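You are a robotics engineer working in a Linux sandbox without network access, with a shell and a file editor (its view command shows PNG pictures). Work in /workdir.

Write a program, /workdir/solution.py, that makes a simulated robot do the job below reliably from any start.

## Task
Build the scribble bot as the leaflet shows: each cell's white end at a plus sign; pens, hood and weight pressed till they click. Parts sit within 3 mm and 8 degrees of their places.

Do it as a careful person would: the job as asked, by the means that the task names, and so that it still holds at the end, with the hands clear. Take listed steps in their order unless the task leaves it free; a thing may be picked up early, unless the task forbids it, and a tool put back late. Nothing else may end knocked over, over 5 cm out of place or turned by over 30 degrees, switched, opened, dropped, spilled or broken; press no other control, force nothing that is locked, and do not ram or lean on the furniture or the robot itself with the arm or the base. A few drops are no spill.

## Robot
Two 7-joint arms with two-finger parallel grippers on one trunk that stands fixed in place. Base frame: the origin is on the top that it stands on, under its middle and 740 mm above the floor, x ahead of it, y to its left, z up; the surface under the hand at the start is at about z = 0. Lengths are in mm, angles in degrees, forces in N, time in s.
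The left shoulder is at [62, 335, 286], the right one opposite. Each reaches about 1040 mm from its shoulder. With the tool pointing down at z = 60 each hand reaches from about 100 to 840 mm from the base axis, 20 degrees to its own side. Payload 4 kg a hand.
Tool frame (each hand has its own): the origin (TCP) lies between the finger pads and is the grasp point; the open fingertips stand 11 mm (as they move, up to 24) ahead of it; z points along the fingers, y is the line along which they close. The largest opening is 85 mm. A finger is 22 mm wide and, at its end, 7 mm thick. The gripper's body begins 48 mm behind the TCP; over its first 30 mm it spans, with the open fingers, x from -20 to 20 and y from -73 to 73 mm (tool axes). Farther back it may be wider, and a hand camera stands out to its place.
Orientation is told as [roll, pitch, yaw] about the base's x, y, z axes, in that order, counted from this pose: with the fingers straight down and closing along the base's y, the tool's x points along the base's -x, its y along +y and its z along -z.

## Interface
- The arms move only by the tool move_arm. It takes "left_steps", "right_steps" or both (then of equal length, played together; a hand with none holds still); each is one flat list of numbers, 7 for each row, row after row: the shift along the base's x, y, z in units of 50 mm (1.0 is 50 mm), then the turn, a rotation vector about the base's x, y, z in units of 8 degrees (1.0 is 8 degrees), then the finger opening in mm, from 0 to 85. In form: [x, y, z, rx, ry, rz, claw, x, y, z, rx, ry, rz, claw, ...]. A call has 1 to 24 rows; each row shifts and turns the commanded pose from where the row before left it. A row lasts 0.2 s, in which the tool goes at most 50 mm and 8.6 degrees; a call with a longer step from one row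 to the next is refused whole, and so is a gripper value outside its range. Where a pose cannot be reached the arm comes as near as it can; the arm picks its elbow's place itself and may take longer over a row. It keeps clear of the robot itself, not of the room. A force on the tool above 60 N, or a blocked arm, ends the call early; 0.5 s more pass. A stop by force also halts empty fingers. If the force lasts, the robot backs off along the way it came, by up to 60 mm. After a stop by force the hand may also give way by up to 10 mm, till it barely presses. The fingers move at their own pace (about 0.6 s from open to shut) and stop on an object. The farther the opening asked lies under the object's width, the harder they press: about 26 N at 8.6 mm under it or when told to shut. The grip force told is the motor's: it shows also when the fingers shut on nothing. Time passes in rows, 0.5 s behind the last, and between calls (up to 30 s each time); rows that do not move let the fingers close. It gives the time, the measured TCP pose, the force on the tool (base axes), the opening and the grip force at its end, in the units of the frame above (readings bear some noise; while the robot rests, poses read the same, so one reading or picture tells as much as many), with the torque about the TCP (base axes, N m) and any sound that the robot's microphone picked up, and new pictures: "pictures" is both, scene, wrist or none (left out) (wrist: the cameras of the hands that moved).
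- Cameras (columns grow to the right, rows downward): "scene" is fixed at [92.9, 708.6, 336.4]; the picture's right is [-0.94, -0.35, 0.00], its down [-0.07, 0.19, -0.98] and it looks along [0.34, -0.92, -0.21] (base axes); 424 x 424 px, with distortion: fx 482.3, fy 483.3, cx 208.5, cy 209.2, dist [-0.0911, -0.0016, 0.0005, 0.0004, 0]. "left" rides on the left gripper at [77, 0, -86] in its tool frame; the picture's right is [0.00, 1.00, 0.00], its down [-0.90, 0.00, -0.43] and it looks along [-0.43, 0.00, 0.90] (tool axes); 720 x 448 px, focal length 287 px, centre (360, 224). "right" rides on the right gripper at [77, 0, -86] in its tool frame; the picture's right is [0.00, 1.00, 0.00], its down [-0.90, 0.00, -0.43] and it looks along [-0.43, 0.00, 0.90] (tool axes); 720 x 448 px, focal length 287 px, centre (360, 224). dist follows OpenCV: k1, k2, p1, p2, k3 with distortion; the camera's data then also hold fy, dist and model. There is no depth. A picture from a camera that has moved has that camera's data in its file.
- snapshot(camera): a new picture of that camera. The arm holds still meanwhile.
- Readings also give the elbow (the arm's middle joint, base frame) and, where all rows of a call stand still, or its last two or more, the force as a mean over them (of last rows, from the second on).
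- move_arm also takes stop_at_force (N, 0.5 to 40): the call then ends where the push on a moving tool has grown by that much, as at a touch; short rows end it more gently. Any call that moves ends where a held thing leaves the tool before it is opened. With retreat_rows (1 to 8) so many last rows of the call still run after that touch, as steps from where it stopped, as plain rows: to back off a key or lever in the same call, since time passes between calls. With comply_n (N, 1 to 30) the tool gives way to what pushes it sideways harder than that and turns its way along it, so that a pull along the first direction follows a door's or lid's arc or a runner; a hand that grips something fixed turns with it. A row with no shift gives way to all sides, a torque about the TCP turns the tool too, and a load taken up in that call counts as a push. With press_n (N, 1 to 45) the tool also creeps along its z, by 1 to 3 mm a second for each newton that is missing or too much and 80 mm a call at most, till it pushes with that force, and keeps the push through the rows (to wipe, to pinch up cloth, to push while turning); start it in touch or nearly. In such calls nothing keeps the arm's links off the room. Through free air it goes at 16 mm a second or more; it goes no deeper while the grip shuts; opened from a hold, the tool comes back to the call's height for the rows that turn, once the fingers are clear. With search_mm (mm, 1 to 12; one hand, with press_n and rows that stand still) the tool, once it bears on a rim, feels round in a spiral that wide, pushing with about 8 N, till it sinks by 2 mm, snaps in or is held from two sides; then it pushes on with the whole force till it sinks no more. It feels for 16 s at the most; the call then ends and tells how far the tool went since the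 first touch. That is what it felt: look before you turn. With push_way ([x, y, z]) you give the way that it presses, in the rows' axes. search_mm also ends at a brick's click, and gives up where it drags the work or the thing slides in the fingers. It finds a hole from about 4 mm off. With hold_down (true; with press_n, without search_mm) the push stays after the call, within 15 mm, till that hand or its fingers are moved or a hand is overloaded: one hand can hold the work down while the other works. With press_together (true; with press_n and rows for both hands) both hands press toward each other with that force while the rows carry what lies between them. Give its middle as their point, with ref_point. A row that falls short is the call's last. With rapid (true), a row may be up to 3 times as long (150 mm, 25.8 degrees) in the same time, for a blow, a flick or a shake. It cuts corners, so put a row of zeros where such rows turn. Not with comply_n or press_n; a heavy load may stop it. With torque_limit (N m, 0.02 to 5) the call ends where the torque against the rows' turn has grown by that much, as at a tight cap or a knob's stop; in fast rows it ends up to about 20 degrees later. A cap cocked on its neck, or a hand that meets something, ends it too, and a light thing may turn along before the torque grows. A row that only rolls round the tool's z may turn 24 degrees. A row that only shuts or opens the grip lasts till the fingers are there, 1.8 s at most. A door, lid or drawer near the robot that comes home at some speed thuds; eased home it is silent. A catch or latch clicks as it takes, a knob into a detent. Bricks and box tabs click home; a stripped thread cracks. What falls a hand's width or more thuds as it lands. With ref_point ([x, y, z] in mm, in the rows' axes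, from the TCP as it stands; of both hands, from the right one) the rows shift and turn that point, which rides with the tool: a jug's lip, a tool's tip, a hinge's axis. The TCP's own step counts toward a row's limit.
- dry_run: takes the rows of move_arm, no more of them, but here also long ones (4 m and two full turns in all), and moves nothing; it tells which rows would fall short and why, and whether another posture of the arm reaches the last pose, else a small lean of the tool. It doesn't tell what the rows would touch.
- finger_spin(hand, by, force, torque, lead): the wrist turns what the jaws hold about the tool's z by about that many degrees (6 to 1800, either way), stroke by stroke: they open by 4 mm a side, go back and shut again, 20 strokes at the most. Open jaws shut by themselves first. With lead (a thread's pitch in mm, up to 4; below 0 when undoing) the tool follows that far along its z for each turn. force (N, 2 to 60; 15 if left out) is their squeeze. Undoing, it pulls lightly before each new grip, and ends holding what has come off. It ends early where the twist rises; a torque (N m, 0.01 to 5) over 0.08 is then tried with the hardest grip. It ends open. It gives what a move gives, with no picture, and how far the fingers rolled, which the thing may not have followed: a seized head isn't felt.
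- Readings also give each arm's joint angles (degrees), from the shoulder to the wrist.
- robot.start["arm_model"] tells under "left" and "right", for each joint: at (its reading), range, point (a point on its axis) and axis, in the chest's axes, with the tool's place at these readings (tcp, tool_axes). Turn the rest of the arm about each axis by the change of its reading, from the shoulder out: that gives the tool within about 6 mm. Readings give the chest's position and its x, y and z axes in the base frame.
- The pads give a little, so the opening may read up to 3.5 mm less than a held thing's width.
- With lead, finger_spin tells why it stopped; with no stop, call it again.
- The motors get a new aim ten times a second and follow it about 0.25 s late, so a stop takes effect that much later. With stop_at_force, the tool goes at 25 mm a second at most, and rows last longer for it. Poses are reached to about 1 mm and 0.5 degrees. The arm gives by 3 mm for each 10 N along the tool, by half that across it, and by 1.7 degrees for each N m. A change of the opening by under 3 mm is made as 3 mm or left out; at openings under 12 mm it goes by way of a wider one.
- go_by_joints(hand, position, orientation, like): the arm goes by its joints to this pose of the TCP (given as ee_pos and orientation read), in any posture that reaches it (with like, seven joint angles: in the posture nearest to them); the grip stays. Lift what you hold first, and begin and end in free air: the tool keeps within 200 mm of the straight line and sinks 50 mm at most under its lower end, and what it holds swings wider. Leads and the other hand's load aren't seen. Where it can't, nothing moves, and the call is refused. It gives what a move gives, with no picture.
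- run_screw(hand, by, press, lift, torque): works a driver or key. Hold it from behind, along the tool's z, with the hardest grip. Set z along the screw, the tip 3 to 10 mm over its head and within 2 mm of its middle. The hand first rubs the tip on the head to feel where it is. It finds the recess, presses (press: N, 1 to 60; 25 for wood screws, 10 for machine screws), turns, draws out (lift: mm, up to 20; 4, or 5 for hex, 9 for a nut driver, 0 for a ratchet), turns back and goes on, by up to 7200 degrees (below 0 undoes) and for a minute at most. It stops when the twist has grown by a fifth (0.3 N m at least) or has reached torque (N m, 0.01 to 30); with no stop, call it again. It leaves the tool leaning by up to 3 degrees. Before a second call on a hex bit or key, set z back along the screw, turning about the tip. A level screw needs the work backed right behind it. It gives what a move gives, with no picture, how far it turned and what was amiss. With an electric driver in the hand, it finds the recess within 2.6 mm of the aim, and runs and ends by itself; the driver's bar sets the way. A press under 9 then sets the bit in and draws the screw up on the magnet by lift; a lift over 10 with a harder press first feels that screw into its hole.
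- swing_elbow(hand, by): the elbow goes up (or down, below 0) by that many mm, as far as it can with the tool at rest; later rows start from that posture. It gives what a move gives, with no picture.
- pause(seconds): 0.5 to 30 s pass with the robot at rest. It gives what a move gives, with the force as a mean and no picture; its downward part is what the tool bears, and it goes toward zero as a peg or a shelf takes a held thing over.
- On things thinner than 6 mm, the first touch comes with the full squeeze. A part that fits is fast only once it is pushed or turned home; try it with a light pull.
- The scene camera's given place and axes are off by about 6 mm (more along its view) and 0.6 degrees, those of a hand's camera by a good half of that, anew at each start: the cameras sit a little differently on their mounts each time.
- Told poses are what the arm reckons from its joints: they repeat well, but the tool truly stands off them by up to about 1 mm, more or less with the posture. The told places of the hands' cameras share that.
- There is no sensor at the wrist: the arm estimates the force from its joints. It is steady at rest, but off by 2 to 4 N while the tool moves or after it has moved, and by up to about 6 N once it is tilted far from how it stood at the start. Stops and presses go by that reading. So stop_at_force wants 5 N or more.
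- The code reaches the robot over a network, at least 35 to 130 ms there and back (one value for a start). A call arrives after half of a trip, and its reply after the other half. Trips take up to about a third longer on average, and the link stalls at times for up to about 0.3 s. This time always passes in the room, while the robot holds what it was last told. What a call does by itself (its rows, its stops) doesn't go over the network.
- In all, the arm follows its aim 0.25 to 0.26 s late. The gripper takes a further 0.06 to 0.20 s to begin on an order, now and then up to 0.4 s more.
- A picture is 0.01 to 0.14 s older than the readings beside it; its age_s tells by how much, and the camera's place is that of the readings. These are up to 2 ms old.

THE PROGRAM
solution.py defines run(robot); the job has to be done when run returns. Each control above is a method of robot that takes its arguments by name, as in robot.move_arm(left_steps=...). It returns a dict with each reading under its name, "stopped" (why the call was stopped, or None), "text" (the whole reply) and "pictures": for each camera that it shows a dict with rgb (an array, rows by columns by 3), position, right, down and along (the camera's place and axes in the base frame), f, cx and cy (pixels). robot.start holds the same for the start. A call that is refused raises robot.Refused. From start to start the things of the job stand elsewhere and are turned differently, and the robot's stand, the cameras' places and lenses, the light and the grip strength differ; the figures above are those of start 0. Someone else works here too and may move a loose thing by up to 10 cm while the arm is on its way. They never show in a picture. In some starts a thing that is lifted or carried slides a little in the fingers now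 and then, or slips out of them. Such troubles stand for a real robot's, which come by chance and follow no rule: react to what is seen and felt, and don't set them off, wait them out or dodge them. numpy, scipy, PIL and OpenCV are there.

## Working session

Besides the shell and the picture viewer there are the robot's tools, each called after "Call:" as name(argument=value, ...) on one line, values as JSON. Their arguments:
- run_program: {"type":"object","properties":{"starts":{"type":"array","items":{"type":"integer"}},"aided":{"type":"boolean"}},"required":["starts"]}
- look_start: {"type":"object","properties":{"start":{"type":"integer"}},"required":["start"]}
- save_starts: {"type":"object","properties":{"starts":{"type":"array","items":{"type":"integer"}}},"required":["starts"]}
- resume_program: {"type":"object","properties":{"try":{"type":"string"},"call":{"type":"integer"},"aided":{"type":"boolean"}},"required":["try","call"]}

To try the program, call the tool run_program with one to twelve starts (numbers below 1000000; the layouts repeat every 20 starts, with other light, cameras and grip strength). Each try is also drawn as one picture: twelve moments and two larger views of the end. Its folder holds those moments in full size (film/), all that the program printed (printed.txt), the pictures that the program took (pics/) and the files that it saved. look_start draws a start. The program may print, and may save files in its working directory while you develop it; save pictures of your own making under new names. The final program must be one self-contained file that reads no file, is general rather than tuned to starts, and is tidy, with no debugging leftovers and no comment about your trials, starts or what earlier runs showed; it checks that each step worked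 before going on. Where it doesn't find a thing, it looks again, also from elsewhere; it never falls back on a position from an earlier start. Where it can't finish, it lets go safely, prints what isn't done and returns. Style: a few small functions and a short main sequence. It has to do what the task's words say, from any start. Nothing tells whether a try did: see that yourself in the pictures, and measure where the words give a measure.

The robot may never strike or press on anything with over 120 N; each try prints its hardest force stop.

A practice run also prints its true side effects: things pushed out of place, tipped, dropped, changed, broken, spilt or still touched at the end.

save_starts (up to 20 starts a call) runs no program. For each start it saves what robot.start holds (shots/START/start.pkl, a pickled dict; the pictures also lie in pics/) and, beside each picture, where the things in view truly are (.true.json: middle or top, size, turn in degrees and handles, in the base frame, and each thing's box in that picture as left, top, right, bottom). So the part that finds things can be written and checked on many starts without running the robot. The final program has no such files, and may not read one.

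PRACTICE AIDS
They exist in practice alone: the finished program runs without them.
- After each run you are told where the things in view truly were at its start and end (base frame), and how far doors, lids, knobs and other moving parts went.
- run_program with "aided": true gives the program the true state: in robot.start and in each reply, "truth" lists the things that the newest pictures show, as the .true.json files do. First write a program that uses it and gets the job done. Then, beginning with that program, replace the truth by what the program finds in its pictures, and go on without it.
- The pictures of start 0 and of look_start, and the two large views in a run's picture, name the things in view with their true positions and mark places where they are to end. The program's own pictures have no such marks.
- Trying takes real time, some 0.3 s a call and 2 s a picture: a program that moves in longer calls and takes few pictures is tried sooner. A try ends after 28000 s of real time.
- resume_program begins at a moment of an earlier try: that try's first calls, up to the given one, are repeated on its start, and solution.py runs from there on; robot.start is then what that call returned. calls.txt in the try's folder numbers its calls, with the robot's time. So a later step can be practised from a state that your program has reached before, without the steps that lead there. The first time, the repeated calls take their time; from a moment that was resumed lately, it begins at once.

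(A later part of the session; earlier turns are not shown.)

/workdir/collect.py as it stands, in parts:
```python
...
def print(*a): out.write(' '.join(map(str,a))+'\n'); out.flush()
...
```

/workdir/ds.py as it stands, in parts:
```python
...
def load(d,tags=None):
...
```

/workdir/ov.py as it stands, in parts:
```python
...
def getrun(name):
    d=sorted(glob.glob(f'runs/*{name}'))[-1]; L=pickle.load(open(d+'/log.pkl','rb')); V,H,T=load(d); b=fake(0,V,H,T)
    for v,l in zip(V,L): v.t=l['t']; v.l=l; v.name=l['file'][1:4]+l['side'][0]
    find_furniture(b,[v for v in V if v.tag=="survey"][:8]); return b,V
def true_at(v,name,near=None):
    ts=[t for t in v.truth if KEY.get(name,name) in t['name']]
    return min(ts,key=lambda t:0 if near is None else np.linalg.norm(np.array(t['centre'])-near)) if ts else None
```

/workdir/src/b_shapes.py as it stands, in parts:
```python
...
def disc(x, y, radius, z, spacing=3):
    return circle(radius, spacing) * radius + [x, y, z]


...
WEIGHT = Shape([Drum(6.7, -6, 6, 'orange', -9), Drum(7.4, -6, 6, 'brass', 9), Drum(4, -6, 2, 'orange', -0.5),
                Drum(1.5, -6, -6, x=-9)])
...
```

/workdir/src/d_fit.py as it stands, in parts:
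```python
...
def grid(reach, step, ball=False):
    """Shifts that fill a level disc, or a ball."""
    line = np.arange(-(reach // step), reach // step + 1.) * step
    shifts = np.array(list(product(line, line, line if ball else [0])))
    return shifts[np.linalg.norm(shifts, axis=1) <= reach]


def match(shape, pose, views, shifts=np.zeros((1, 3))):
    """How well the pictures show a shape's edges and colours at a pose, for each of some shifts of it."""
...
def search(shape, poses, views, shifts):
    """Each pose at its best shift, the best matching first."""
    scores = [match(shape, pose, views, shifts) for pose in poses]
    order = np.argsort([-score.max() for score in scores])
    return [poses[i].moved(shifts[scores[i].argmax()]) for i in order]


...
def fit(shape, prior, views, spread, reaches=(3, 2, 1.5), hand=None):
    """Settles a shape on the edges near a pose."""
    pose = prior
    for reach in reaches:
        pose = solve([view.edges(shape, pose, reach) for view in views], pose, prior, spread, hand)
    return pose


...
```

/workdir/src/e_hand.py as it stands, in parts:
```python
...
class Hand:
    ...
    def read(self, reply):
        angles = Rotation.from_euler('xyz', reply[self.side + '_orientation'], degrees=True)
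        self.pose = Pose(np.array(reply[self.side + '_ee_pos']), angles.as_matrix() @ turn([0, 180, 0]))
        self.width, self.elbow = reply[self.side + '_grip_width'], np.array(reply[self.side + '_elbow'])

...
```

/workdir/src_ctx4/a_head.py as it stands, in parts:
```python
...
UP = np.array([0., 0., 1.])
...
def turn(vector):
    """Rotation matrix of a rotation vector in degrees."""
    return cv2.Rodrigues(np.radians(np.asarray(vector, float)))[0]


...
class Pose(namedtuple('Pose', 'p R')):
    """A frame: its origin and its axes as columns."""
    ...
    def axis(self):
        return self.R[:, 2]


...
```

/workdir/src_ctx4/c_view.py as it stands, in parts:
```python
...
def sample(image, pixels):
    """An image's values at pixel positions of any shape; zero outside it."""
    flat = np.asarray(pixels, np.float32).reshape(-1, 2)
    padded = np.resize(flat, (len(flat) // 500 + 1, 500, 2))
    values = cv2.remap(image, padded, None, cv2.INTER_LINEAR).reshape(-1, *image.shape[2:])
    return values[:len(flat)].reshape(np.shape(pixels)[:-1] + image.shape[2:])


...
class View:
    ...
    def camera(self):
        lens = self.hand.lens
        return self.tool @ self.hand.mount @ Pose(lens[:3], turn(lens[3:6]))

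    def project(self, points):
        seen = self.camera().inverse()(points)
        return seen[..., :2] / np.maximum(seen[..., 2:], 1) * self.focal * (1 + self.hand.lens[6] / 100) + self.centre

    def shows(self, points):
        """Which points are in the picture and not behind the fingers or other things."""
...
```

```bash
cd /workdir; cat src/g_plan.py src/z_debug.py
```

```text
# ---------------------------------------------------------------- planning grips

Goal = namedtuple('Goal', 'cost pose is_seat')
WIDE, NARROW = 9, 4.5  # how much wider than a part the open fingers stand


class Grip:
    """A part in a hand, or as it will be held."""

    def __init__(self, hand, part, hold, held, play):
        self.hand, self.part, self.hold, self.play = hand, part, hold, play
        self.held = held  # the part's pose in the tool frame

    def tool(self, pose):
        """The tool pose that brings the part to a pose. A lying roller is rolled so that the tool is over it."""
        if self.part.round and abs(pose.axis[2]) < 0.5:
            pose = pose.spun(twist(pose.R @ self.held.R[2], -UP, pose.axis))
        return pose @ self.held.inverse()

    def firm(self):
        return abs(self.hand.width - self.hold.width) < 4.5

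    def pose(self):
        return self.hand.pose @ self.held


def tool_at(point, hold, R, relief):
    """The cost, tool pose and play of a hold. In a tight place the fingers open less, or sit off its point."""
    best = np.inf, None, None
    for play, aside in product((WIDE, NARROW), (0, -3, 3, -5, 5, -7, 7)):
        extra = aside ** 2 / 2 + 6 * (WIDE - play)
        if extra < best[0]:
            tool = Pose(point + R @ [aside, 0, hold.depth - fingertips(hold.width)], R)
            cost, tool = relief.cleared(tool, gripper(hold.width + play), max(0, hold.depth - 1.5))
            best = min(best, (cost + extra, tool, play), key=itemgetter(0))
    return best


def grips(bench, part, pose, relief, leans=range(-45, 46, 15)):
    """The ways to take a part at a pose, each with its cost."""
    for hold in part.holds:
        along = pose.R @ unit(np.array(hold.line or UP))
        for yaw, lean in product(heading(along) * (abs(along[2]) < 0.9) + np.arange(0, 360, 15), leans):
            R = pointing_down(UP, yaw, lean).R
            line = along * (along @ R[:, 1]) if hold.line else R[:, 1] - along * (along @ R[:, 1])
            if angle(line, R[:, 1]) < 8:
                cost, tool, play = tool_at(pose(hold.point), hold, swing(R[:, 1], line) @ R, relief)
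                cost += 0.4 * abs(lean) + 30 * part.holds.index(hold)
                for hand in bench.hands:
                    if tool and part.missed(tool) < 2 and hand.reaches(tool):
                        effort = bench.effort(hand, tool.p) / 2 + 70 * part.missed(tool)
                        yield cost + effort, Grip(hand, part, hold, tool.inverse() @ pose, play)


def seat_goals(bench, part):
    seat = bench.deck @ part.seat
    return [Goal(0, seat.spun(spin), True) for spin in (range(0, 360, 15) if part.round and seat.axis[2] > 0.5 else [0])]


def board_goals(bench, part, relief):
    """Poses on free spots of the board. They cost what it takes to go on from there to the seat."""
    points = table_grid(bench.board, (-90, 90), (-280, 280), GROUNDS[1])
    room = relief.room(points)
    for place, tilt, yaw in product(peaks(room * (room > 30), points, 8, 55), part.rests, range(0, 360, 30)):
        R = turn(UP * yaw) @ turn([tilt, 0, 0])
        pose = Pose(place + UP * lowest(part.shape, R), R)
        if yaw == 0 or tilt or not part.round:
            onward = min((cost + 3 * angle(grip.tool(part.seat).axis, -UP)
                          for cost, grip in grips(bench, part, pose, relief, (-45, 0, 45))), default=np.inf)
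        yield Goal(onward - relief.room(place) / 4, pose, False)


def best_plan(ways, goals, relief, attempt):
    """The cheapest grip and goal that go together, or None. Later attempts vary the choice."""
    chance, options = np.random.default_rng(attempt), []
    for (cost, grip), goal in product(ways, goals):
        tool = grip.tool(goal.pose)
        tilt = angle(tool.axis, -UP)
        if tilt < (grip.part.lean if goal.is_seat else 50) and abs(tool.R[2, 1]) < 0.2:
            cost += goal.cost + (2 if goal.is_seat else 0.5) * tilt + 4 * attempt * chance.random()
            options.append((cost, grip, goal, tool))
    least, best = np.inf, None
    for cost, grip, goal, tool in sorted(options, key=itemgetter(0)):
        if cost < least:
            play, lift = (2, 1.5) if goal.is_seat else (WIDE, 12)
            extra, raised = relief.cleared(tool, gripper(grip.hold.width + play), lift)
            if cost + extra < least and grip.hand.reaches(tool):
                least, best = cost + extra, (grip, goal._replace(pose=raised @ grip.held))
    return best


def plan(bench, part, attempt, grip=None, to_seat=True):
    """A grip, unless the part is held already, and a goal: its seat if that can be, else a spot on the board."""
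    relief = bench.relief(part)
    ways = [(0, grip)] if grip else list(grips(bench, part, part.pose, relief))
    direct = [way for way in ways if to_seat and way[1].hold is part.holds[0]]
    return (best_plan(direct, seat_goals(bench, part), relief, attempt)
            or best_plan(ways, board_goals(bench, part, relief), relief, attempt) or (grip, None))


def shoves(bench, part):
    """Ways to push a part with the shut fingers to where it can be gripped: (hand, first and last tool pose)."""
    relief, points, tip = bench.relief(part), part.pose(skin(part.shape)), gripper(0)
    along = heading(part.pose.axis if part.round else part.pose.R[:, 0])
    for distance, yaw in product((20, 45, 80, 130, 200), (0, 180, 90, 270, 45, 135, 225, 315)):
        way = level(0, 0, yaw=along + yaw).R[:, 0]
        shifts = np.arange(10, distance + 1, 5)[:, None, None] * way
        free = ((points + shifts)[..., 2] > relief.heights(points + shifts) - 2).all()
        if free and any(grips(bench, part, part.pose.moved(way * distance), relief)):
            behind = part.pose.p + way * (((points - part.pose.p) @ way).min() - 14)
            for aside, lean, spin, hand in product((0, 7, -7), (0, 20, -20), range(0, 360, 90), bench.hands):
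                R = pointing_down(UP, along + yaw + spin, lean).R
                place = np.r_[behind[:2], points[:, 2].min() + 3] + aside * np.cross(UP, way)
                tool = Pose(place - R[:, 2] * fingertips(0), R)
                swept = np.vstack([tip + R.T @ way * s for s in range(0, distance + 6, 5)])
                first = relief.cleared(tool, swept, np.ptp(points[:, 2]) - 6)
                if first[0] < np.inf and all(hand.reaches(first[1].moved(way * s)) for s in (0, distance)):
                    yield hand, first[1], first[1].moved(way * (distance + 5))




# ================= DEBUG (not in final)
import pickle, time, traceback, re
np.set_printoptions(precision=1, suppress=True, linewidth=200)
_D = dict(out=None, log=[], tag='start', depth=0, bench=None, robot=None, truth={}, t=0, ev=[])
def _f(x):
    if isinstance(x, Pose): return f'<{x.p} ax{np.round(x.axis*100).astype(int)} hx{heading(x.R[:,0]):.0f}>'
    if isinstance(x, Part): return x.name
    if isinstance(x, Hand): return x.side
    if isinstance(x, Grip): return f'G({x.hand.side} {x.part.name} w{x.hold.width} held{_f(x.held)})'
    if isinstance(x, Goal): return f'Goal({"seat" if x.is_seat else "board"} {x.cost:.0f} {_f(x.pose)})'
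    if isinstance(x, View): return f'v{getattr(x,"no","?")}'
    if isinstance(x, (Bench, Relief, Shape, dict)): return ''
    if isinstance(x, (list, tuple)): return '[' + ' '.join(map(_f, x[:8])) + ']'
    if isinstance(x, (float, np.floating)): return f'{x:.2f}'
    return str(x)
def _log(*a):
    _D['out'].write(f"{_D['t']:6.1f} " + ' ' * _D['depth'] + ' '.join(map(_f, a)) + '\n'); _D['out'].flush()
def _tr(part, near=None):
    key = {'green pen': 'green felt', 'blue pen': 'blue felt', 'red pen': 'red felt', 'motor': 'shaker'}.get(part.name, part.name)
    T = [t for t in _D['truth'] if key in t['name']]
    if not T or near is None: return ''
    t = min(T, key=lambda t: np.linalg.norm(t['centre'] - near.p))
    c = near.p + (near.axis * 4.4 if key == 'shaker' else 0)
    return f"TRUTH{t['centre']} yaw{t.get('yaw')} tilt{t.get('tilt')} err{c - t['centre']}"
def _wrap(name, after=None, quiet=False):
    f = globals()[name]
    def g(*a, **k):
        old = _D['tag']; _D['tag'] = name; t0 = time.process_time()
        if not quiet: _log(name, *a)
        _D['depth'] += 1
        try: r = f(*a, **k)
        finally: _D['depth'] -= 1; _D['tag'] = old
        _log(name, '->', r, after(r, *a) if after else '', f'({time.process_time()-t0:.1f}s)')
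        if r is False and name != 'update': _D['ev'].append(f"{name}:{[_f(x.part if isinstance(x,Grip) else x) for x in a if isinstance(x,(Part,Grip))][0]}@{_D['t']:.0f}")
        return r
    globals()[name] = g
for _n in ('find_deck', 'plus_ends', 'survey', 'locate', 'pick', 'insert', 'set_down', 'deliver', 'install', 'line_up', 'carry', 'click_home', 'inspect', 'in_seat', 'shove'): _wrap(_n)
_wrap('calibrate', lambda r, b, h: f'{_f(b.deck)} lens {np.round(h.lens,2).tolist()} tone {np.round(h.board_tone.astype(float),2).tolist()}')
_wrap('find_furniture', lambda r, b, v: f'{_f(b.board)} {_f(b.leaflet)}', True)
_wrap('update', lambda r, b, p, v, least: f'{p.name} {_f(p.pose)} {_tr(p, p.pose)}')
_wrap('recognise', None, True)
_fit = fit
def fit(shape, prior, views, *a, **k):
    r = _fit(shape, prior, views, *a, **k)
    if _D['tag'] == 'pick': _log('lastlook', r, 'd', r.p - prior.p, match(shape, r, views)[0])
    return r
_wrap('plan', None, True)
_mh = measure_held
def measure_held(g, v):
    prior = g.held; _mh(g, v); _D['log'][v.rec].update(part=g.part.name, prior=tuple(prior), held=tuple(g.held), hold=tuple(g.hold))
_wrap('measure_held', lambda r, g, v: f'{_f(g.held)} m{match(g.part.shape, g.pose(), [v])[0]:.2f} {_tr(g.part, g.pose())}', True)
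_wrap('measure_deck', lambda r, b, v: f'{_f(b.deck)} yaw{heading(b.deck.R[:,0]):.1f} m{match(DECK, b.deck, v)[0]:.2f}', True)
def _seat(r, b, p, v):
    seat = b.deck @ p.seat; pose = fit(p.shape, seat, v, (2, 2, 2, 4, 4, 6), (4, 2, 1.5))
    return f'{p.name} d{pose.p - seat.p} rot{turn_between(seat.R, pose.R)} m{match(p.shape, pose, v)[0]:.2f} {_tr(p, pose)}'
_wrap('shown_in_seat', _seat, True)
_look = Hand.look
def _look2(s):
    v = _look(s); v.no = len(_D['log']); file = f"v{v.no:03d}.png"; pic = _D['pic']
    cv2.imwrite(file, pic['rgb'][..., ::-1])
    v.rec = len(_D['log']); _D['log'].append(dict(pic={k: x for k, x in pic.items() if k != 'rgb'}, side=s.side, pose=tuple(s.pose), width=s.width, mount=tuple(s.mount), truth=_D['truth'], tag=_D['tag'], file=file, hand=s, t=_D['t']))
    _log('look', v, s.side, s.pose); return v
Hand.look = _look2
class _Robot:
    def __init__(s, r): s.r = r; s.start = r.start; s.Refused = r.Refused; s.n = 0
    def __getattr__(s, name):
        def call(**k):
            s.n += 1
            try: d = getattr(s.r, name)(**k)
            except s.r.Refused as e: _log('REFUSED', name, str(e)[:200]); _D['ev'].append('refused'); raise
            _D['t'] = d.get('t', _D['t'])
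            if name == 'snapshot': _D['pic'] = d['pictures'][k['camera']]; _D['truth'] = d.get('truth') or []
            side = k.get('hand') or ('left' if 'left_steps' in k else 'right')
            extra = ' | '.join(l for l in d['text'].split('\n') if l and not l.startswith(('left_', 'right_', 'chest', 't:', 'pictures', 'stops so far', 'left joints', 'right joints')))
            extra = re.sub(r'stopped in row \d+ \(\w+ hand\): the force on the tool changed by as much[^|]*', 'TOUCH', extra)
            if name in ('move_arm', 'go_by_joints'):
                opt = {a: b for a, b in k.items() if a in ('press_n', 'search_mm', 'stop_at_force')}
                _log(f'#{s.n}', name[0], side[0], np.array(d[side + '_ee_pos']), 'F', np.array(d[side + '_wrist_force']), 'w', d[side + '_grip_width'], str(opt or ''), extra[:260])
                if side == 'right' and 'bench' in _D and _D['bench']: _D['wall'] = min(_D.get('wall', 999), d['right_elbow'][1] - _D['bench'].board.p[1] + 636)
                if (m := re.search('heard: (?!snap)\\w+|limit|blocked|leant|left the|reach|above 60', extra)): _D['ev'].append(f"{_D['t']:.0f}:{m[0]}")
            elif name == 'swing_elbow': _D['ev'].append(f"sw{side[0]}"); _log('swing', d[side + '_elbow'])
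            elif name == 'dry_run' and 'fall short' in d['text']: _log(f'#{s.n} dry', extra[:200])
            return d
        return call
_run = run
def run(robot):
    _D.update(bench=None, out=open('out.txt', 'w'), log=[], depth=0, t=0, ev=[], truth=[], drops={}); _D.pop('rng', 0); t0 = time.process_time()
    try: _run(_Robot(robot))
    except Exception: print(traceback.format_exc()[-900:])
    for l in _D['log']: h = l.pop('hand'); l['lens'] = h.lens; l['tone'] = h.board_tone
    pickle.dump(_D['log'], open('log.pkl', 'wb'))
    print(f"t={_D['t']:.0f} cpu={time.process_time()-t0:.0f} views={len(_D['log'])} wall={_D.pop('wall', 0):.0f}", ' '.join(e for e in _D['ev'] if not e.startswith(('deliver','carry')))[:400])
DROPS = 1
_move = Hand.move
def _move2(s, pose=None, opening=None, step=45, laps=0, **k):
    if DROPS and _D['tag'] == 'carry' and step == 20:
        part = _D['part']; n = _D.setdefault('drops', {}); rng = _D.setdefault('rng', np.random.default_rng(int(s.robot.start['left_ee_pos'][0] * 10 + s.robot.start['pictures']['left']['rgb'].sum() % 1000)))
        if n.get(id(part), 0) < DROPS:
            n[id(part)] = n.get(id(part), 0) + 1
            way = between(s.aim, pose, step, laps); way = way[:min(20, int(rng.uniform(0, len(way)))) + 4][:24]
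            rows = np.reshape(s.steps(way)[s.side + '_steps'], (-1, 7)); rows[-3:, 6] = min(85, _D['w'] + 8)
            s.call('move_arm', **{s.side + '_steps': rows.ravel().tolist()}); s.aim = s.pose
            _log('DROP', part, s.pose); _D['ev'].append('D' + part.name[0]); _move(s, opening=0); return False
    return _move(s, pose, opening, step, laps, **k)
Hand.move = _move2
_carry = carry
def carry(b, g, t): _D['bench'] = b; _D['part'] = g.part; _D['w'] = g.hold.width; return _carry(b, g, t)
```

```bash
cd /workdir; cat src/h_steps.py
```

```text
# ---------------------------------------------------------------- the steps

def pick(bench, grip):
    """Takes a part, after a last look at it. Tells whether the fingers have it."""
    hand, part = grip.hand, grip.part
    tool = part.pose @ grip.held.inverse()
    hand.move(opening=grip.hold.width + grip.play)
    if not (bench.bring(hand, tool) and hand.move(tool.moved(UP * 50))):
        return False
    views = [hand.look()]
    pose = fit(part.shape, search(part.shape, [part.pose], views, grid(5, 1))[0], views, (2, 2, 0.01, 0.01, 0.01, 3))
    tool = pose @ grip.held.inverse()
    if not (match(part.shape, pose, views)[0] > CONFIRMED and hand.move(tool.moved(UP * 35)) and hand.feel(tool, 8)):
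        return False
    hand.move(opening=0)
    grip.held = hand.pose.inverse() @ pose
    return grip.firm()


def shove(bench, part):
    """Pushes a part out of a corner in which it cannot be gripped."""
    for hand, first, last in islice(shoves(bench, part), 1):
        if bench.bring(hand, first) and hand.move(first.moved(UP * 50), 0) and hand.feel(first, 8) and hand.feel(last, 10):
            part.pose = part.pose.moved(last.p - first.p)
        hand.rise()


def carry(bench, grip, tool):
    """Takes a held part to above a tool pose, slowly and low, so that a slip does little harm."""
    hand, relief = grip.hand, bench.relief(grip.part)
    body = np.vstack([gripper(grip.hold.width), grip.held(skin(grip.part.shape))])
    for laps in (0, 1, -1):
        way = between(hand.aim.at_height(0), tool.at_height(0), 20, laps)
        height = 25 - min(relief.gaps(pose(body))[-1] for pose in way)
        if height < TRAVEL_HEIGHT and hand.follows([pose.at_height(height) for pose in way]):
            return hand.move(hand.aim.at_height(height), step=25) and hand.move(tool.at_height(height), step=20, laps=laps)
    return hand.travel(tool)


def measure_held(grip, view):
    """Measures how a part sits in the fingers. The farther it seems to have slid or swung, the plainer that must show."""
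    shape, point = grip.part.shape, np.array(grip.hold.point)
    shifts, swings = grid(12, 1)[:, [0, 2, 1]], np.arange(-32, 33, 4)
    doubts = 0.004 * abs(swings)[:, None] + np.linalg.norm(shifts @ view.tool.R.T * [0.016, 0.016, 0.008], axis=1)
    views = [copy(view)]
    views[0].tool = level(0, 0)
    held = grip.held.moved([0, -grip.held(point)[1], 0])
    pivot = Pose(held(point), np.eye(3))
    swung = [pivot.moved(0, (0, by, 0)) @ pivot.inverse() @ held for by in swings]
    best = np.unravel_index(np.argmax([match(shape, pose, views, shifts) for pose in swung] - doubts), doubts.shape)
    slid = fit(shape, swung[best[0]].moved(shifts[best[1]]), views, (1.5, 0.3, 1, 0.5, 3, 3))
    held = fit(shape, held, views, (1.5, 0.3, 0.5, 0.5, 2, 3))
    grip.held = slid if match(shape, slid, views)[0] - doubts[best] > match(shape, held, views)[0] + 0.05 else held


def measure_deck(bench, views):
    """Measures the deck again: it has some play on its stand."""
    for view in views:
        view.screens += bench.screens()
    bench.deck = fit(DECK, bench.deck, views, (1.5, 1.5, 0.01, 0.01, 0.01, 1), (4, 2, 1.5))
    for part in bench.parts:
        if part.seated:
            part.pose = bench.deck @ part.seat


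def line_up(bench, grip, goal, clearance):
    """Brings a held part over its goal and measures both. Gives the tool pose that puts it there, or None."""
    hand, relative = grip.hand, bench.deck.inverse() @ goal.pose
    for height in (clearance + 35, clearance + 12):
        if not (hand.move(grip.tool(bench.deck @ relative).moved(UP * height), step=25) and grip.firm()):
            return None
        view = hand.look()
        measure_held(grip, view)
        if goal.is_seat:
            view.screens.append((grip.part.shape, grip.pose()))
            measure_deck(bench, [view])
    return grip.tool(bench.deck @ relative)


def insert(bench, grip, goal):
    """Lowers a held part into its seat, feeling for it if it meets the rim. Tells whether it went in."""
    hand, entry = grip.hand, grip.part.entry
    bench.sounds.clear()
    tool = line_up(bench, grip, goal, entry)
    if not (tool and hand.move(tool.moved(UP * (entry + 4))) and grip.firm()):
        return False
    hand.feel(tool.moved(-4 * UP))
    hand.press(8)
    if 4 < hand.pose.p[2] - tool.p[2] < entry + 3 and grip.firm():
        hand.press(10, search_mm=4)
    return hand.pose.p[2] - tool.p[2] < 4 and grip.firm()


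def set_down(bench, grip, goal):
    """Lowers a held part onto the board. Tells whether it got there."""
    tool = line_up(bench, grip, goal, 0)
    if tool:
        grip.hand.feel(tool.moved(-UP))
    return bool(tool)


def let_go(grip, play):
    grip.hand.move(opening=grip.hold.width + play)
    grip.hand.rise()


def deliver(bench, grip, goal):
    """Puts a held part into its seat, or else down on the board. Tells whether it went into its seat."""
    hand, part = grip.hand, grip.part
    for attempt in range(1, 6):
        if goal and carry(bench, grip, grip.tool(goal.pose)) and (insert if goal.is_seat else set_down)(bench, grip, goal):
            part.pose = grip.pose()
            let_go(grip, NARROW if goal.is_seat else WIDE)
            return goal.is_seat
        if not grip.firm():
            break
        _, goal = plan(bench, part, attempt, grip, to_seat=attempt < 3)
    else:
        hand.feel(hand.aim.at_height(0))
    part.pose = grip.pose().at_height(30)
    let_go(grip, WIDE)
    return False


def shown_in_seat(bench, part, views):
    seat = bench.deck @ part.seat
    for view in views:
        view.screens = bench.screens(part)
    pose = fit(part.shape, seat, views, (2, 2, 2, 4, 4, 6), (4, 2, 1.5))
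    error = angle(pose.axis, seat.axis) if part.round else np.linalg.norm(turn_between(pose.R, seat.R))
    return match(part.shape, pose, views)[0] > CONFIRMED and np.linalg.norm(pose.p - seat.p) < 3 and error < 7


def in_seat(bench, part):
    """Tells whether a part is to be seen in its seat, from one pair of sides or another."""
    return any(shown_in_seat(bench, part, bench.look_at(bench.deck(part.seat.p), around(2, start), (190,)))
               for start in (30, 120))


def click_home(bench, hand, part):
    """Presses on a part in its seat with the fingertips. Tells whether it clicked."""
    drum = part.shape.drums[0]
    place = (bench.deck @ part.seat)([drum.x, drum.y, drum.high + fingertips(part.straddle)])
    tools = list(filter(hand.reaches, (pointing_down(place, yaw) for yaw in range(0, 360, 30))))
    for tool in sorted(tools, key=lambda tool: angle(tool.R[:, 0], hand.pose.R[:, 0]))[:3]:
        if not bench.clicked() and bench.bring(hand, tool) and hand.move(tool.moved(UP * 40), part.straddle):
            hand.feel(tool.moved(-3 * UP))
            for force in (22, 28, 35):
                if not bench.clicked():
                    hand.press(force)
            hand.rise()
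    return bench.clicked()


def install(bench, part):
    """Fetches a part and seats it; one that lies badly is first turned on the board."""
    for attempt in range(12):
        locate(bench, part, attempt)
        grip, goal = plan(bench, part, attempt)
        if not grip:
            shove(bench, part)
        elif not pick(bench, grip):
            part.misses.append(part.pose @ grip.held.inverse())
            let_go(grip, grip.play)
        elif deliver(bench, grip, goal) and (in_seat(bench, part) or bench.clicked()):
            part.seated = True
            part.clicked = part.straddle is not None and click_home(bench, grip.hand, part)
            return
    raise Trouble(f'the {part.name} could not be seated')


def inspect(bench):
    """Looks the finished bot over, and puts back a cell that has come out."""
    views = bench.look_at(bench.deck.p + UP * 80, around(3), (200,))
    measure_deck(bench, views)
    for part in bench.parts:
        if part.shape is not MOTOR:
            part.seated = shown_in_seat(bench, part, views) or in_seat(bench, part)
            if not part.seated and part.shape is CELL:
                install(bench, part)


def prepare(bench, start):
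    """Finds the deck, calibrates the cameras on it and takes stock of the table."""
    find_deck(bench, start)
    views = [view for hand in bench.hands for view in calibrate(bench, hand)]
    bench.board = bench.deck
    bench.parts = kit(plus_ends(bench, views))
    views = survey(bench)
    find_furniture(bench, views)
    for part in bench.parts:
        update(bench, part, views, FOUND)


def run(robot):
    bench = Bench(robot)
    try:
        prepare(bench, robot.start)
        for part in bench.parts:
            install(bench, part)
        inspect(bench)
    except (Trouble, robot.Refused) as trouble:
        print(f'Stopped: {trouble}.')
    for hand in bench.hands:
        hand.rise(380)
    undone = [part.name for part in bench.parts if not part.done()]
    print('Not done: ' + ', '.join(undone) if undone else 'The scribble bot is built.')
```

```bash
cd /workdir; sed -i 's/^DROPS = 1/DROPS = 0/' src/z_debug.py; cat build.sh ed.py ov.py t29.py; ls; ls runs 2>/dev/null | tail -30
```

```text
#!/bin/bash
# build.sh [final]
cd /workdir; if [ "$1" = final ]; then cat src/[a-y]_*.py > solution.py; else cat src/[a-z]_*.py > solution.py; fi
python3 -c "import ast;ast.parse(open('solution.py').read())" && wc -l solution.py
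def sub(f,a,b):
    f='/workdir/src/'+[x for x in __import__('os').listdir('/workdir/src') if x.startswith(f)][0]
    s=open(f).read(); assert s.count(a)==1,(f,a,s.count(a)); open(f,'w').write(s.replace(a,b))
# ov.py run t0 t1 part [r] : crops with overlays round the true place of a part
from ds import *
KEY={'green pen': 'green felt', 'blue pen': 'blue felt', 'red pen': 'red felt', 'motor': 'shaker'}
def getrun(name):
    d=sorted(glob.glob(f'runs/*{name}'))[-1]; L=pickle.load(open(d+'/log.pkl','rb')); V,H,T=load(d); b=fake(0,V,H,T)
    for v,l in zip(V,L): v.t=l['t']; v.l=l; v.name=l['file'][1:4]+l['side'][0]
    find_furniture(b,[v for v in V if v.tag=="survey"][:8]); return b,V
def true_at(v,name,near=None):
    ts=[t for t in v.truth if KEY.get(name,name) in t['name']]
    return min(ts,key=lambda t:0 if near is None else np.linalg.norm(np.array(t['centre'])-near)) if ts else None
# t29.py run t0 t1 partindex : update() on the views in a time window
from ov import *
import ds
b,V=getrun(sys.argv[1]); W=[v for v in V if float(sys.argv[2])<=v.t<=float(sys.argv[3])]; p=b.parts[int(sys.argv[4])]
print([v.name+v.tag[:3] for v in W])
rec=ds.recognise
def r2(*a):
    t=time.time(); r=rec(*a); print(a[-1].__name__,a[1],round(r[0],2),r[1] and (r[1].p,r[1].axis),round(time.time()-t,1)); return r
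ds.recognise=r2
print(update(b,p,W,.5), [ (t['centre'],t.get('tilt'),t.get('yaw')) for v in W for t in [true_at(v,p.name)] if t][-1:])
if p.pose: tile([crop(v,p.pose.p,70,300,p.pose(v.trace(p.shape,p.pose)[0])) for v in W if v.shows(p.pose.p[None])[0]][:4],4)
build.sh
cal0.pkl
collect.py
crops.py
dev0.py
ds.py
ed.py
geo.py
inh.py
lg.sh
mo.py
mont.py
o1.txt
o2.txt
out.txt
ov.py
pics
pr.sh
probe.py
res7.pkl
runs
shots
solution.py
src
src_ctx3
src_ctx4
src_old_hand.py
start0
t1.py
t10.py
t11.py
t12.py
t13.py
t14.py
t15.py
t16.py
t17.py
t18.py
t19.py
t2.py
t20.py
t21.py
t22.py
t23.py
t24.py
t25.py
t26.py
t27.py
t28.py
t29.py
t3.py
t30.py
t4.py
t5.py
t6.py
t7.py
t8.py
t9.py
tab.py
v
015_start17
015_start2
015_start7
016_start12
016_start13
016_start3
016_start8
017_start1
018_start40
018_start44
018_start45
018_start46
018_start49
018_start55
018_start58
018_start59
019_start11
019_start12
019_start13
019_start2
019_start3
019_start8
020_start2
021_start1
022_start11
022_start12
022_start13
022_start2
022_start7
022_start8
```

```bash
cd /workdir; cat lg.sh; cat t16.py; cat t12.py
```

```text
#!/bin/bash
# lg.sh run t0 t1 [all] : compact log
d=$(ls -d runs/*$1* | tail -1)
awk -v a=${2:-0} -v b=${3:-99999} '$1>=a && $1<=b' $d/out.txt | sed -E 's/(left|right) joints allow[^]]*\]//' | if [ -z "$4" ]; then grep -v -E "recognise|look v|update  |^ *[0-9.]+ +(locate|line_up|pick|deliver|insert|set_down|in_seat|survey|install|carry|click_home) [^-]|(locate|line_up|survey|install) ->" | grep -v -E '#[0-9]+ [gm] .* w [0-9.]+ *$'; else cat; fi | sed -E -e 's/ +/ /g' -e 's/\[ /[/g' -e 's/\([0-9.]+s\)//' -e 's/-> None//' -e "s/[{}']//g" | cut -c1-${W:-210}
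from ds import *
import __main__
KEY={'green pen': 'green felt', 'blue pen': 'blue felt', 'red pen': 'red felt', 'motor': 'shaker'}
rec=recognise; LOG=[]
def recognise(*a):
    r=rec(*a); LOG.append(r); return r
import ds; ds.recognise=recognise
def err(p,pose,T):
    ts=[t for t in T if KEY.get(p.name,p.name) in t['name']]
    c=pose.p+(pose.axis*4.4 if p.name=='motor' else 0); t=min(ts,key=lambda t:np.linalg.norm(c-t['centre'])); return c-t['centre'],t
for d in (sys.argv[2:] or RUNS+['runs/012_start1']):
    V,H,T=load(d); b=fake(0,V,H,T)
    for h in H.values():
        W=[v for v in V if v.hand is h and v.tag[:3]=='cal']; pts=b.deck(grid(145,5)+UP*12); tn=np.vstack([sample(v.tones,v.project(pts[v.shows(pts)])) for v in W]); h.board_tone=np.median(tn[tn[:,0]<tn[:,1]],0)
    W=[v for v in V if v.tag=='survey'][:8]; find_furniture(b,W); o=[]
    for p in b.parts:
        LOG.clear()
        if sys.argv[1]=='s': ok=update(b,p,W,.5)
        else:
            C=[v for v in V if v.tag==p.name.replace('blue ','')]; C=C[3:] if p is b.parts[1] else C[:3]
            if not C: continue
            ok=update(b,p,C,.6)
        good=[s for s,q in LOG if q and np.linalg.norm(err(p,q,T)[0])<8]; bad=[s for s,q in LOG if q and np.linalg.norm(err(p,q,T)[0])>=8]
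        e,t=err(p,p.pose,T) if ok else (None,None)
        o.append(f"{p.name[0]}:{max(good+[0]):.2f}/{max(bad+[0]):.2f}"+(f"[{e[0]:.1f},{e[1]:.1f},{e[2]:.1f}]t{angle(p.pose.axis,UP):.0f}" if ok else ' MISS'))
    print(d[-2:],' '.join(o))
from ds import *
import json
def truths(s):
    T={}
    for c in ['left','right','scene']:
        for t in json.load(open(f'shots/{s}/pics/000_{c}.true.json'))['things']: T[t['name'],tuple(t['centre'])]=t
    return list(T.values())
def world(s):
    st=pickle.load(open(f'shots/{s}/start.pkl','rb')); b=Bench(types.SimpleNamespace(start=st)); T=truths(s)
    g=lambda k:[t for t in T if k in t['name']]
    B=g('project board')[0]['centre']; b.deck=b.board=level(B[0],B[1]); L=g('leaflet'); b.leaflet=level(B[0]+178,L[0]['centre'][1] if L else B[1])
    cells=g('cell')
    for p in b.parts:
        t=(cells.pop() if cells else None) if p.name=='cell' else (g({'motor':'shaker'}.get(p.name,p.name.replace('pen','felt')))+[None])[0]
        if not t: continue
        c=np.array(t['centre']); yaw=t['yaw']
        if p.name=='cell': R=turn(UP*yaw)@turn([0,90,0])
        elif p.name=='weight': R=turn(UP*yaw)@turn([t['tilt'],0,0])
        else: R=turn(UP*yaw)@turn([0,t['tilt'],0])
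        if p.name=='motor': c=c-4.4*R[:,2]
        p.pose=Pose(c,R)
    return b
def simulate(b,p):
    o=[]
    for k in range(5):
        g,goal=plan(b,p,k)
        if not g: o.append(f'NONE({len(list(grips(b,p,p.pose,b.relief(p))))})'); break
        pass; t=p.pose@g.held.inverse(); u=g.tool(goal.pose)
        o.append(f"{g.hand.side[0]}{g.hold.width:.0f}:{angle(t.axis,-UP):.0f}>{angle(u.axis,-UP):.0f}"+('' if goal.is_seat else f"B{goal.pose.p[2]-12-lowest(p.shape,goal.pose.R):.0f}"))
        b.busy=g.hand
        if goal.is_seat: p.pose=goal.pose; p.seated=True; break
        p.pose=goal.pose.at_height(12+lowest(p.shape,goal.pose.R))
    return ','.join(o)
if __name__=='__main__':
  for s in map(int,sys.argv[1:] or range(20)):
    b=world(s); t0=time.time()
    print(s,' '.join(f'{p.name[0]}[{simulate(b,p)}]' for p in b.parts if p.pose),'%.1fs'%(time.time()-t0))
```

```bash
cd /workdir; cat ds.py; cat > t31.py <<'E'
from ov import *
import ds
for run in sys.argv[1:]:
    b,V=getrun(run); p=b.parts[7]; o=[]
    for v in V:
        t=true_at(v,'weight')
        if not t or v.tag not in ('locate','pick','in_seat'): continue
        c=np.array(t['centre']); 
        if t['tilt'] not in (0,180,1,179): continue
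        pose=Pose(c,turn(UP*t['yaw'])@turn([t['tilt'],0,0]))
        d=np.linalg.norm(v.camera().p-c)
        if d>260 or not v.shows(c[None])[0]: continue
        pose=fit(WEIGHT,search(WEIGHT,[pose],[v],grid(4,1))[0],[v],(2,2,.01,.01,.01,3))
        z=6*np.sign(pose.axis[2])
        cen=sample(v.tones,v.project(pose([[-9,0,z]])))[0]-v.hand.board_tone
        ring=np.median(sample(v.tones,v.project(pose(disc(-9,0,4,z)))),0)-v.hand.board_tone
        o.append(f"{v.t:.0f} t{t['tilt']} d{d:.0f} m{match(WEIGHT,pose,[v])[0]:.2f} c{cen[2]:.2f} r{ring[2]:.2f} rg{cen[0]:.2f}/{ring[0]:.2f}")
    print(run); print('\n'.join(o[::max(1,len(o)//14)]))
E
python3 t31.py 022_start11 018_start40 018_start45
```

```text
import pickle,glob,sys,os,time,types
for f in sorted(glob.glob('/workdir/src/*.py')):
    if os.path.basename(f)[0] in os.environ.get('PARTS','abcdefgh'): exec(compile(open(f).read(),f,'exec'))
np.set_printoptions(precision=2,suppress=True,linewidth=170)
def tile(ims,cols,out='v/a.png'):
    h=max(i.shape[0] for i in ims); w=max(i.shape[1] for i in ims)
    ims=[np.pad(i,((0,h-i.shape[0]),(0,w-i.shape[1]),(0,0))) for i in ims]
    while len(ims)%cols: ims.append(ims[0]*0)
    cv2.imwrite(out,np.vstack([np.hstack(ims[i:i+cols]) for i in range(0,len(ims),cols)]))
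RUNS=sorted(glob.glob('runs/009*')+glob.glob('runs/010*'))
def rundir(n): return n if isinstance(n,str) else sorted(glob.glob(f'runs/*_start{n}'))[-1]
def load(d,tags=None):
    d=rundir(d); L=pickle.load(open(d+'/log.pkl','rb')); H={}; V=[]
    cal=pickle.load(open(d+'/cal.pkl','rb')) if os.path.exists(d+'/cal.pkl') else {}
    for l in L:
        h=H.setdefault(l['side'],types.SimpleNamespace(side=l['side'],mount=Pose(*l['mount']),lens=cal.get(l['side'],np.zeros(7)),board_tone=l.get('tone',np.array([-.18,.14,4.3]))))
        if 'lens' in l and not cal: h.lens=l['lens']; h.board_tone=l['tone']
        if tags and l['tag'] not in tags: continue
        h.pose=Pose(*l['pose']); h.width=l['width']
        v=View(h,dict(l['pic'],rgb=cv2.imread(d+'/'+l['file'])[...,::-1])); v.tag=l['tag']; v.truth=l.get('truth'); v.name=d[-2:]+l['file'][:3]; V.append(v)
    T={}
    for l in L:
        for t in l.get('truth') or []:
            if 'centre' in t: T.setdefault((t['name'],tuple(np.round(np.array(t['centre'])/5))),t)
    return V,H,list(T.values())
def crop(v,X,r,size=240,pts=None,label=None):
    u=v.project(np.array(X,float)); c=cv2.getRectSubPix(v.rgb,(2*r,2*r),tuple(map(float,u)))[...,::-1]
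    c=(255*np.clip(c/np.percentile(c,99.5),0,1)**.8).astype('u1'); s=size/2/r; im=cv2.resize(c,(size,size),interpolation=cv2.INTER_CUBIC)
    if pts is not None:
        for p in (v.project(pts)-u)*s+size/2-.5: cv2.circle(im,(int(round(p[0])),int(round(p[1]))),0,(255,0,255),2)
    cv2.putText(im,label or v.name,(2,11),0,.4,(0,255,255),1); return im
def fake(d,V=None,H=None,T=None):
    b=Bench.__new__(Bench); b.parts=kit((1,-1)); b.busy=None
    c=np.array([t for t in T if 'deck' in t['name']][0]['centre'])*[1,1,0]+[0,7,0]; b.deck=b.board=Pose(c,np.eye(3))
    L=[t for t in T if 'leaflet' in t['name']]; b.leaflet=level(c[0]+175,L[0]['centre'][1] if L else c[1]); return bbash:  7335 Killed                     python3 t31.py 022_start11 018_start40 018_start45
```

```bash
cd /workdir; free -g | head -2; nproc; python3 - <<'E'
s=open('ds.py').read()
s=s.replace("def load(d,tags=None):","def load(d,tags=None,keep=None):")
s=s.replace("        if tags and l['tag'] not in tags: continue\n","        if tags and l['tag'] not in tags: continue\n        if keep and not keep(l): continue\n")
s=s.replace("v.name=d[-2:]+l['file'][:3]; V.append(v)","v.name=d[-2:]+l['file'][:3]; v.l=l; V.append(v)")
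open('ds.py','w').write(s)
s=open('ov.py').read()
s=s.replace("def getrun(name):","def getrun(name,t0=0,t1=1e9,tags=None):")
s=s.replace("V,H,T=load(d); b=fake","s8=[l['file'] for l in L if l['tag']=='survey'][:8]; V,H,T=load(d,keep=lambda l:l['file'] in s8 or (t0<=l['t']<=t1 and (not tags or l['tag'] in tags))); b=fake")
s=s.replace("for v,l in zip(V,L): v.t=l['t']; v.l=l;","for v in V: l=v.l; v.t=l['t'];")
open('ov.py','w').write(s)
s=open('t29.py').read()
s=s.replace("getrun(sys.argv[1])","getrun(sys.argv[1],float(sys.argv[2]),float(sys.argv[3]))")
open('t29.py','w').write(s)
s=open('t31.py').read()
s=s.replace("getrun(run)","getrun(run,2100 if '022' in run else 300,tags=('locate','pick','in_seat'))")
open('t31.py','w').write(s)
E
python3 t31.py 022_start11 018_start40 018_start45
```

```text
               total        used        free      shared  buff/cache   available
Mem:               3           0           3           0           0           3
2
022_start11
2102 t0 d197 m1.03 c0.05 r0.05 rg0.91/0.91
2121 t0 d183 m0.96 c0.06 r0.07 rg0.93/0.92
2158 t180 d179 m0.86 c-1.19 r0.10 rg1.30/0.92
2165 t180 d242 m0.74 c-0.93 r-0.23 rg1.02/0.85
2181 t180 d194 m0.88 c-1.26 r0.24 rg1.34/0.85
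2193 t180 d194 m0.81 c-1.05 r0.19 rg1.23/0.90
2199 t180 d197 m0.86 c-0.81 r0.03 rg1.10/0.92
2215 t180 d175 m0.87 c-0.90 r0.11 rg1.22/0.91
2240 t180 d192 m0.84 c-1.24 r0.13 rg1.31/0.88
2252 t180 d182 m0.86 c-1.06 r-0.00 rg1.24/0.92
2257 t180 d206 m0.81 c-0.34 r0.16 rg0.99/0.91
2270 t180 d193 m0.82 c-1.28 r0.37 rg1.36/0.74
2278 t180 d190 m0.85 c-1.06 r0.04 rg1.20/0.90
2286 t180 d196 m0.85 c-0.65 r0.02 rg1.05/0.92
2296 t180 d175 m0.86 c-0.68 r0.06 rg1.12/0.92
2432 t180 d195 m0.72 c-1.08 r0.45 rg1.20/0.73
2442 t180 d196 m0.87 c-1.41 r-0.14 rg1.25/0.86
2457 t180 d191 m0.84 c-0.79 r0.14 rg1.12/0.90
2475 t180 d183 m0.82 c-1.25 r0.27 rg1.31/0.80
2906 t180 d185 m0.82 c-0.98 r0.02 rg1.21/0.94
2913 t180 d202 m0.81 c-1.03 r0.17 rg1.24/0.93
2925 t180 d170 m0.81 c-1.73 r-0.02 rg1.58/0.91
2941 t180 d191 m0.77 c-0.85 r0.00 rg1.11/0.94
2947 t180 d191 m0.82 c-1.06 r0.15 rg1.22/0.91
2964 t180 d191 m0.81 c-1.30 r0.18 rg1.41/0.87
2989 t180 d182 m0.78 c-1.03 r0.30 rg1.19/0.76
018_start40
395 t0 d228 m0.93 c0.05 r0.07 rg0.94/0.92
498 t0 d255 m0.93 c0.32 r0.33 rg0.85/0.85
575 t0 d183 m1.00 c0.40 r0.38 rg0.78/0.79
591 t0 d236 m0.93 c0.21 r0.23 rg0.91/0.89
1082 t0 d189 m0.89 c0.06 r0.07 rg0.94/0.93
1102 t0 d190 m0.99 c0.42 r0.42 rg0.76/0.76
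1118 t0 d189 m1.02 c0.08 r0.07 rg0.92/0.93
1137 t0 d180 m0.95 c0.19 r0.18 rg0.83/0.83
1352 t0 d188 m0.84 c0.37 r0.35 rg0.74/0.75
1362 t0 d188 m1.00 c0.06 r0.04 rg0.90/0.91
1372 t0 d188 m1.00 c-0.09 r-0.09 rg0.90/0.89
1396 t0 d177 m0.98 c0.03 r0.02 rg0.92/0.93
1617 t0 d188 m1.00 c-0.04 r-0.05 rg0.93/0.94
1628 t0 d187 m0.98 c0.01 r0.01 rg0.92/0.90
1639 t0 d188 m0.82 c0.27 r0.26 rg0.82/0.83
1652 t0 d168 m0.80 c0.13 r0.14 rg0.87/0.88
1696 t0 d171 m0.97 c0.29 r0.29 rg0.94/0.94
1708 t0 d173 m0.96 c0.38 r0.38 rg0.92/0.93
018_start45
1001 t0 d189 m1.01 c-0.19 r-0.17 rg0.85/0.85
1012 t0 d189 m0.93 c0.15 r0.13 rg0.76/0.77
1018 t0 d191 m0.87 c-0.20 r-0.21 rg0.83/0.84
1036 t0 d177 m0.98 c-0.05 r-0.07 rg0.86/0.86
1075 t0 d172 m0.97 c0.09 r0.07 rg0.86/0.86
1088 t0 d172 m0.98 c0.05 r0.06 rg0.85/0.85
```

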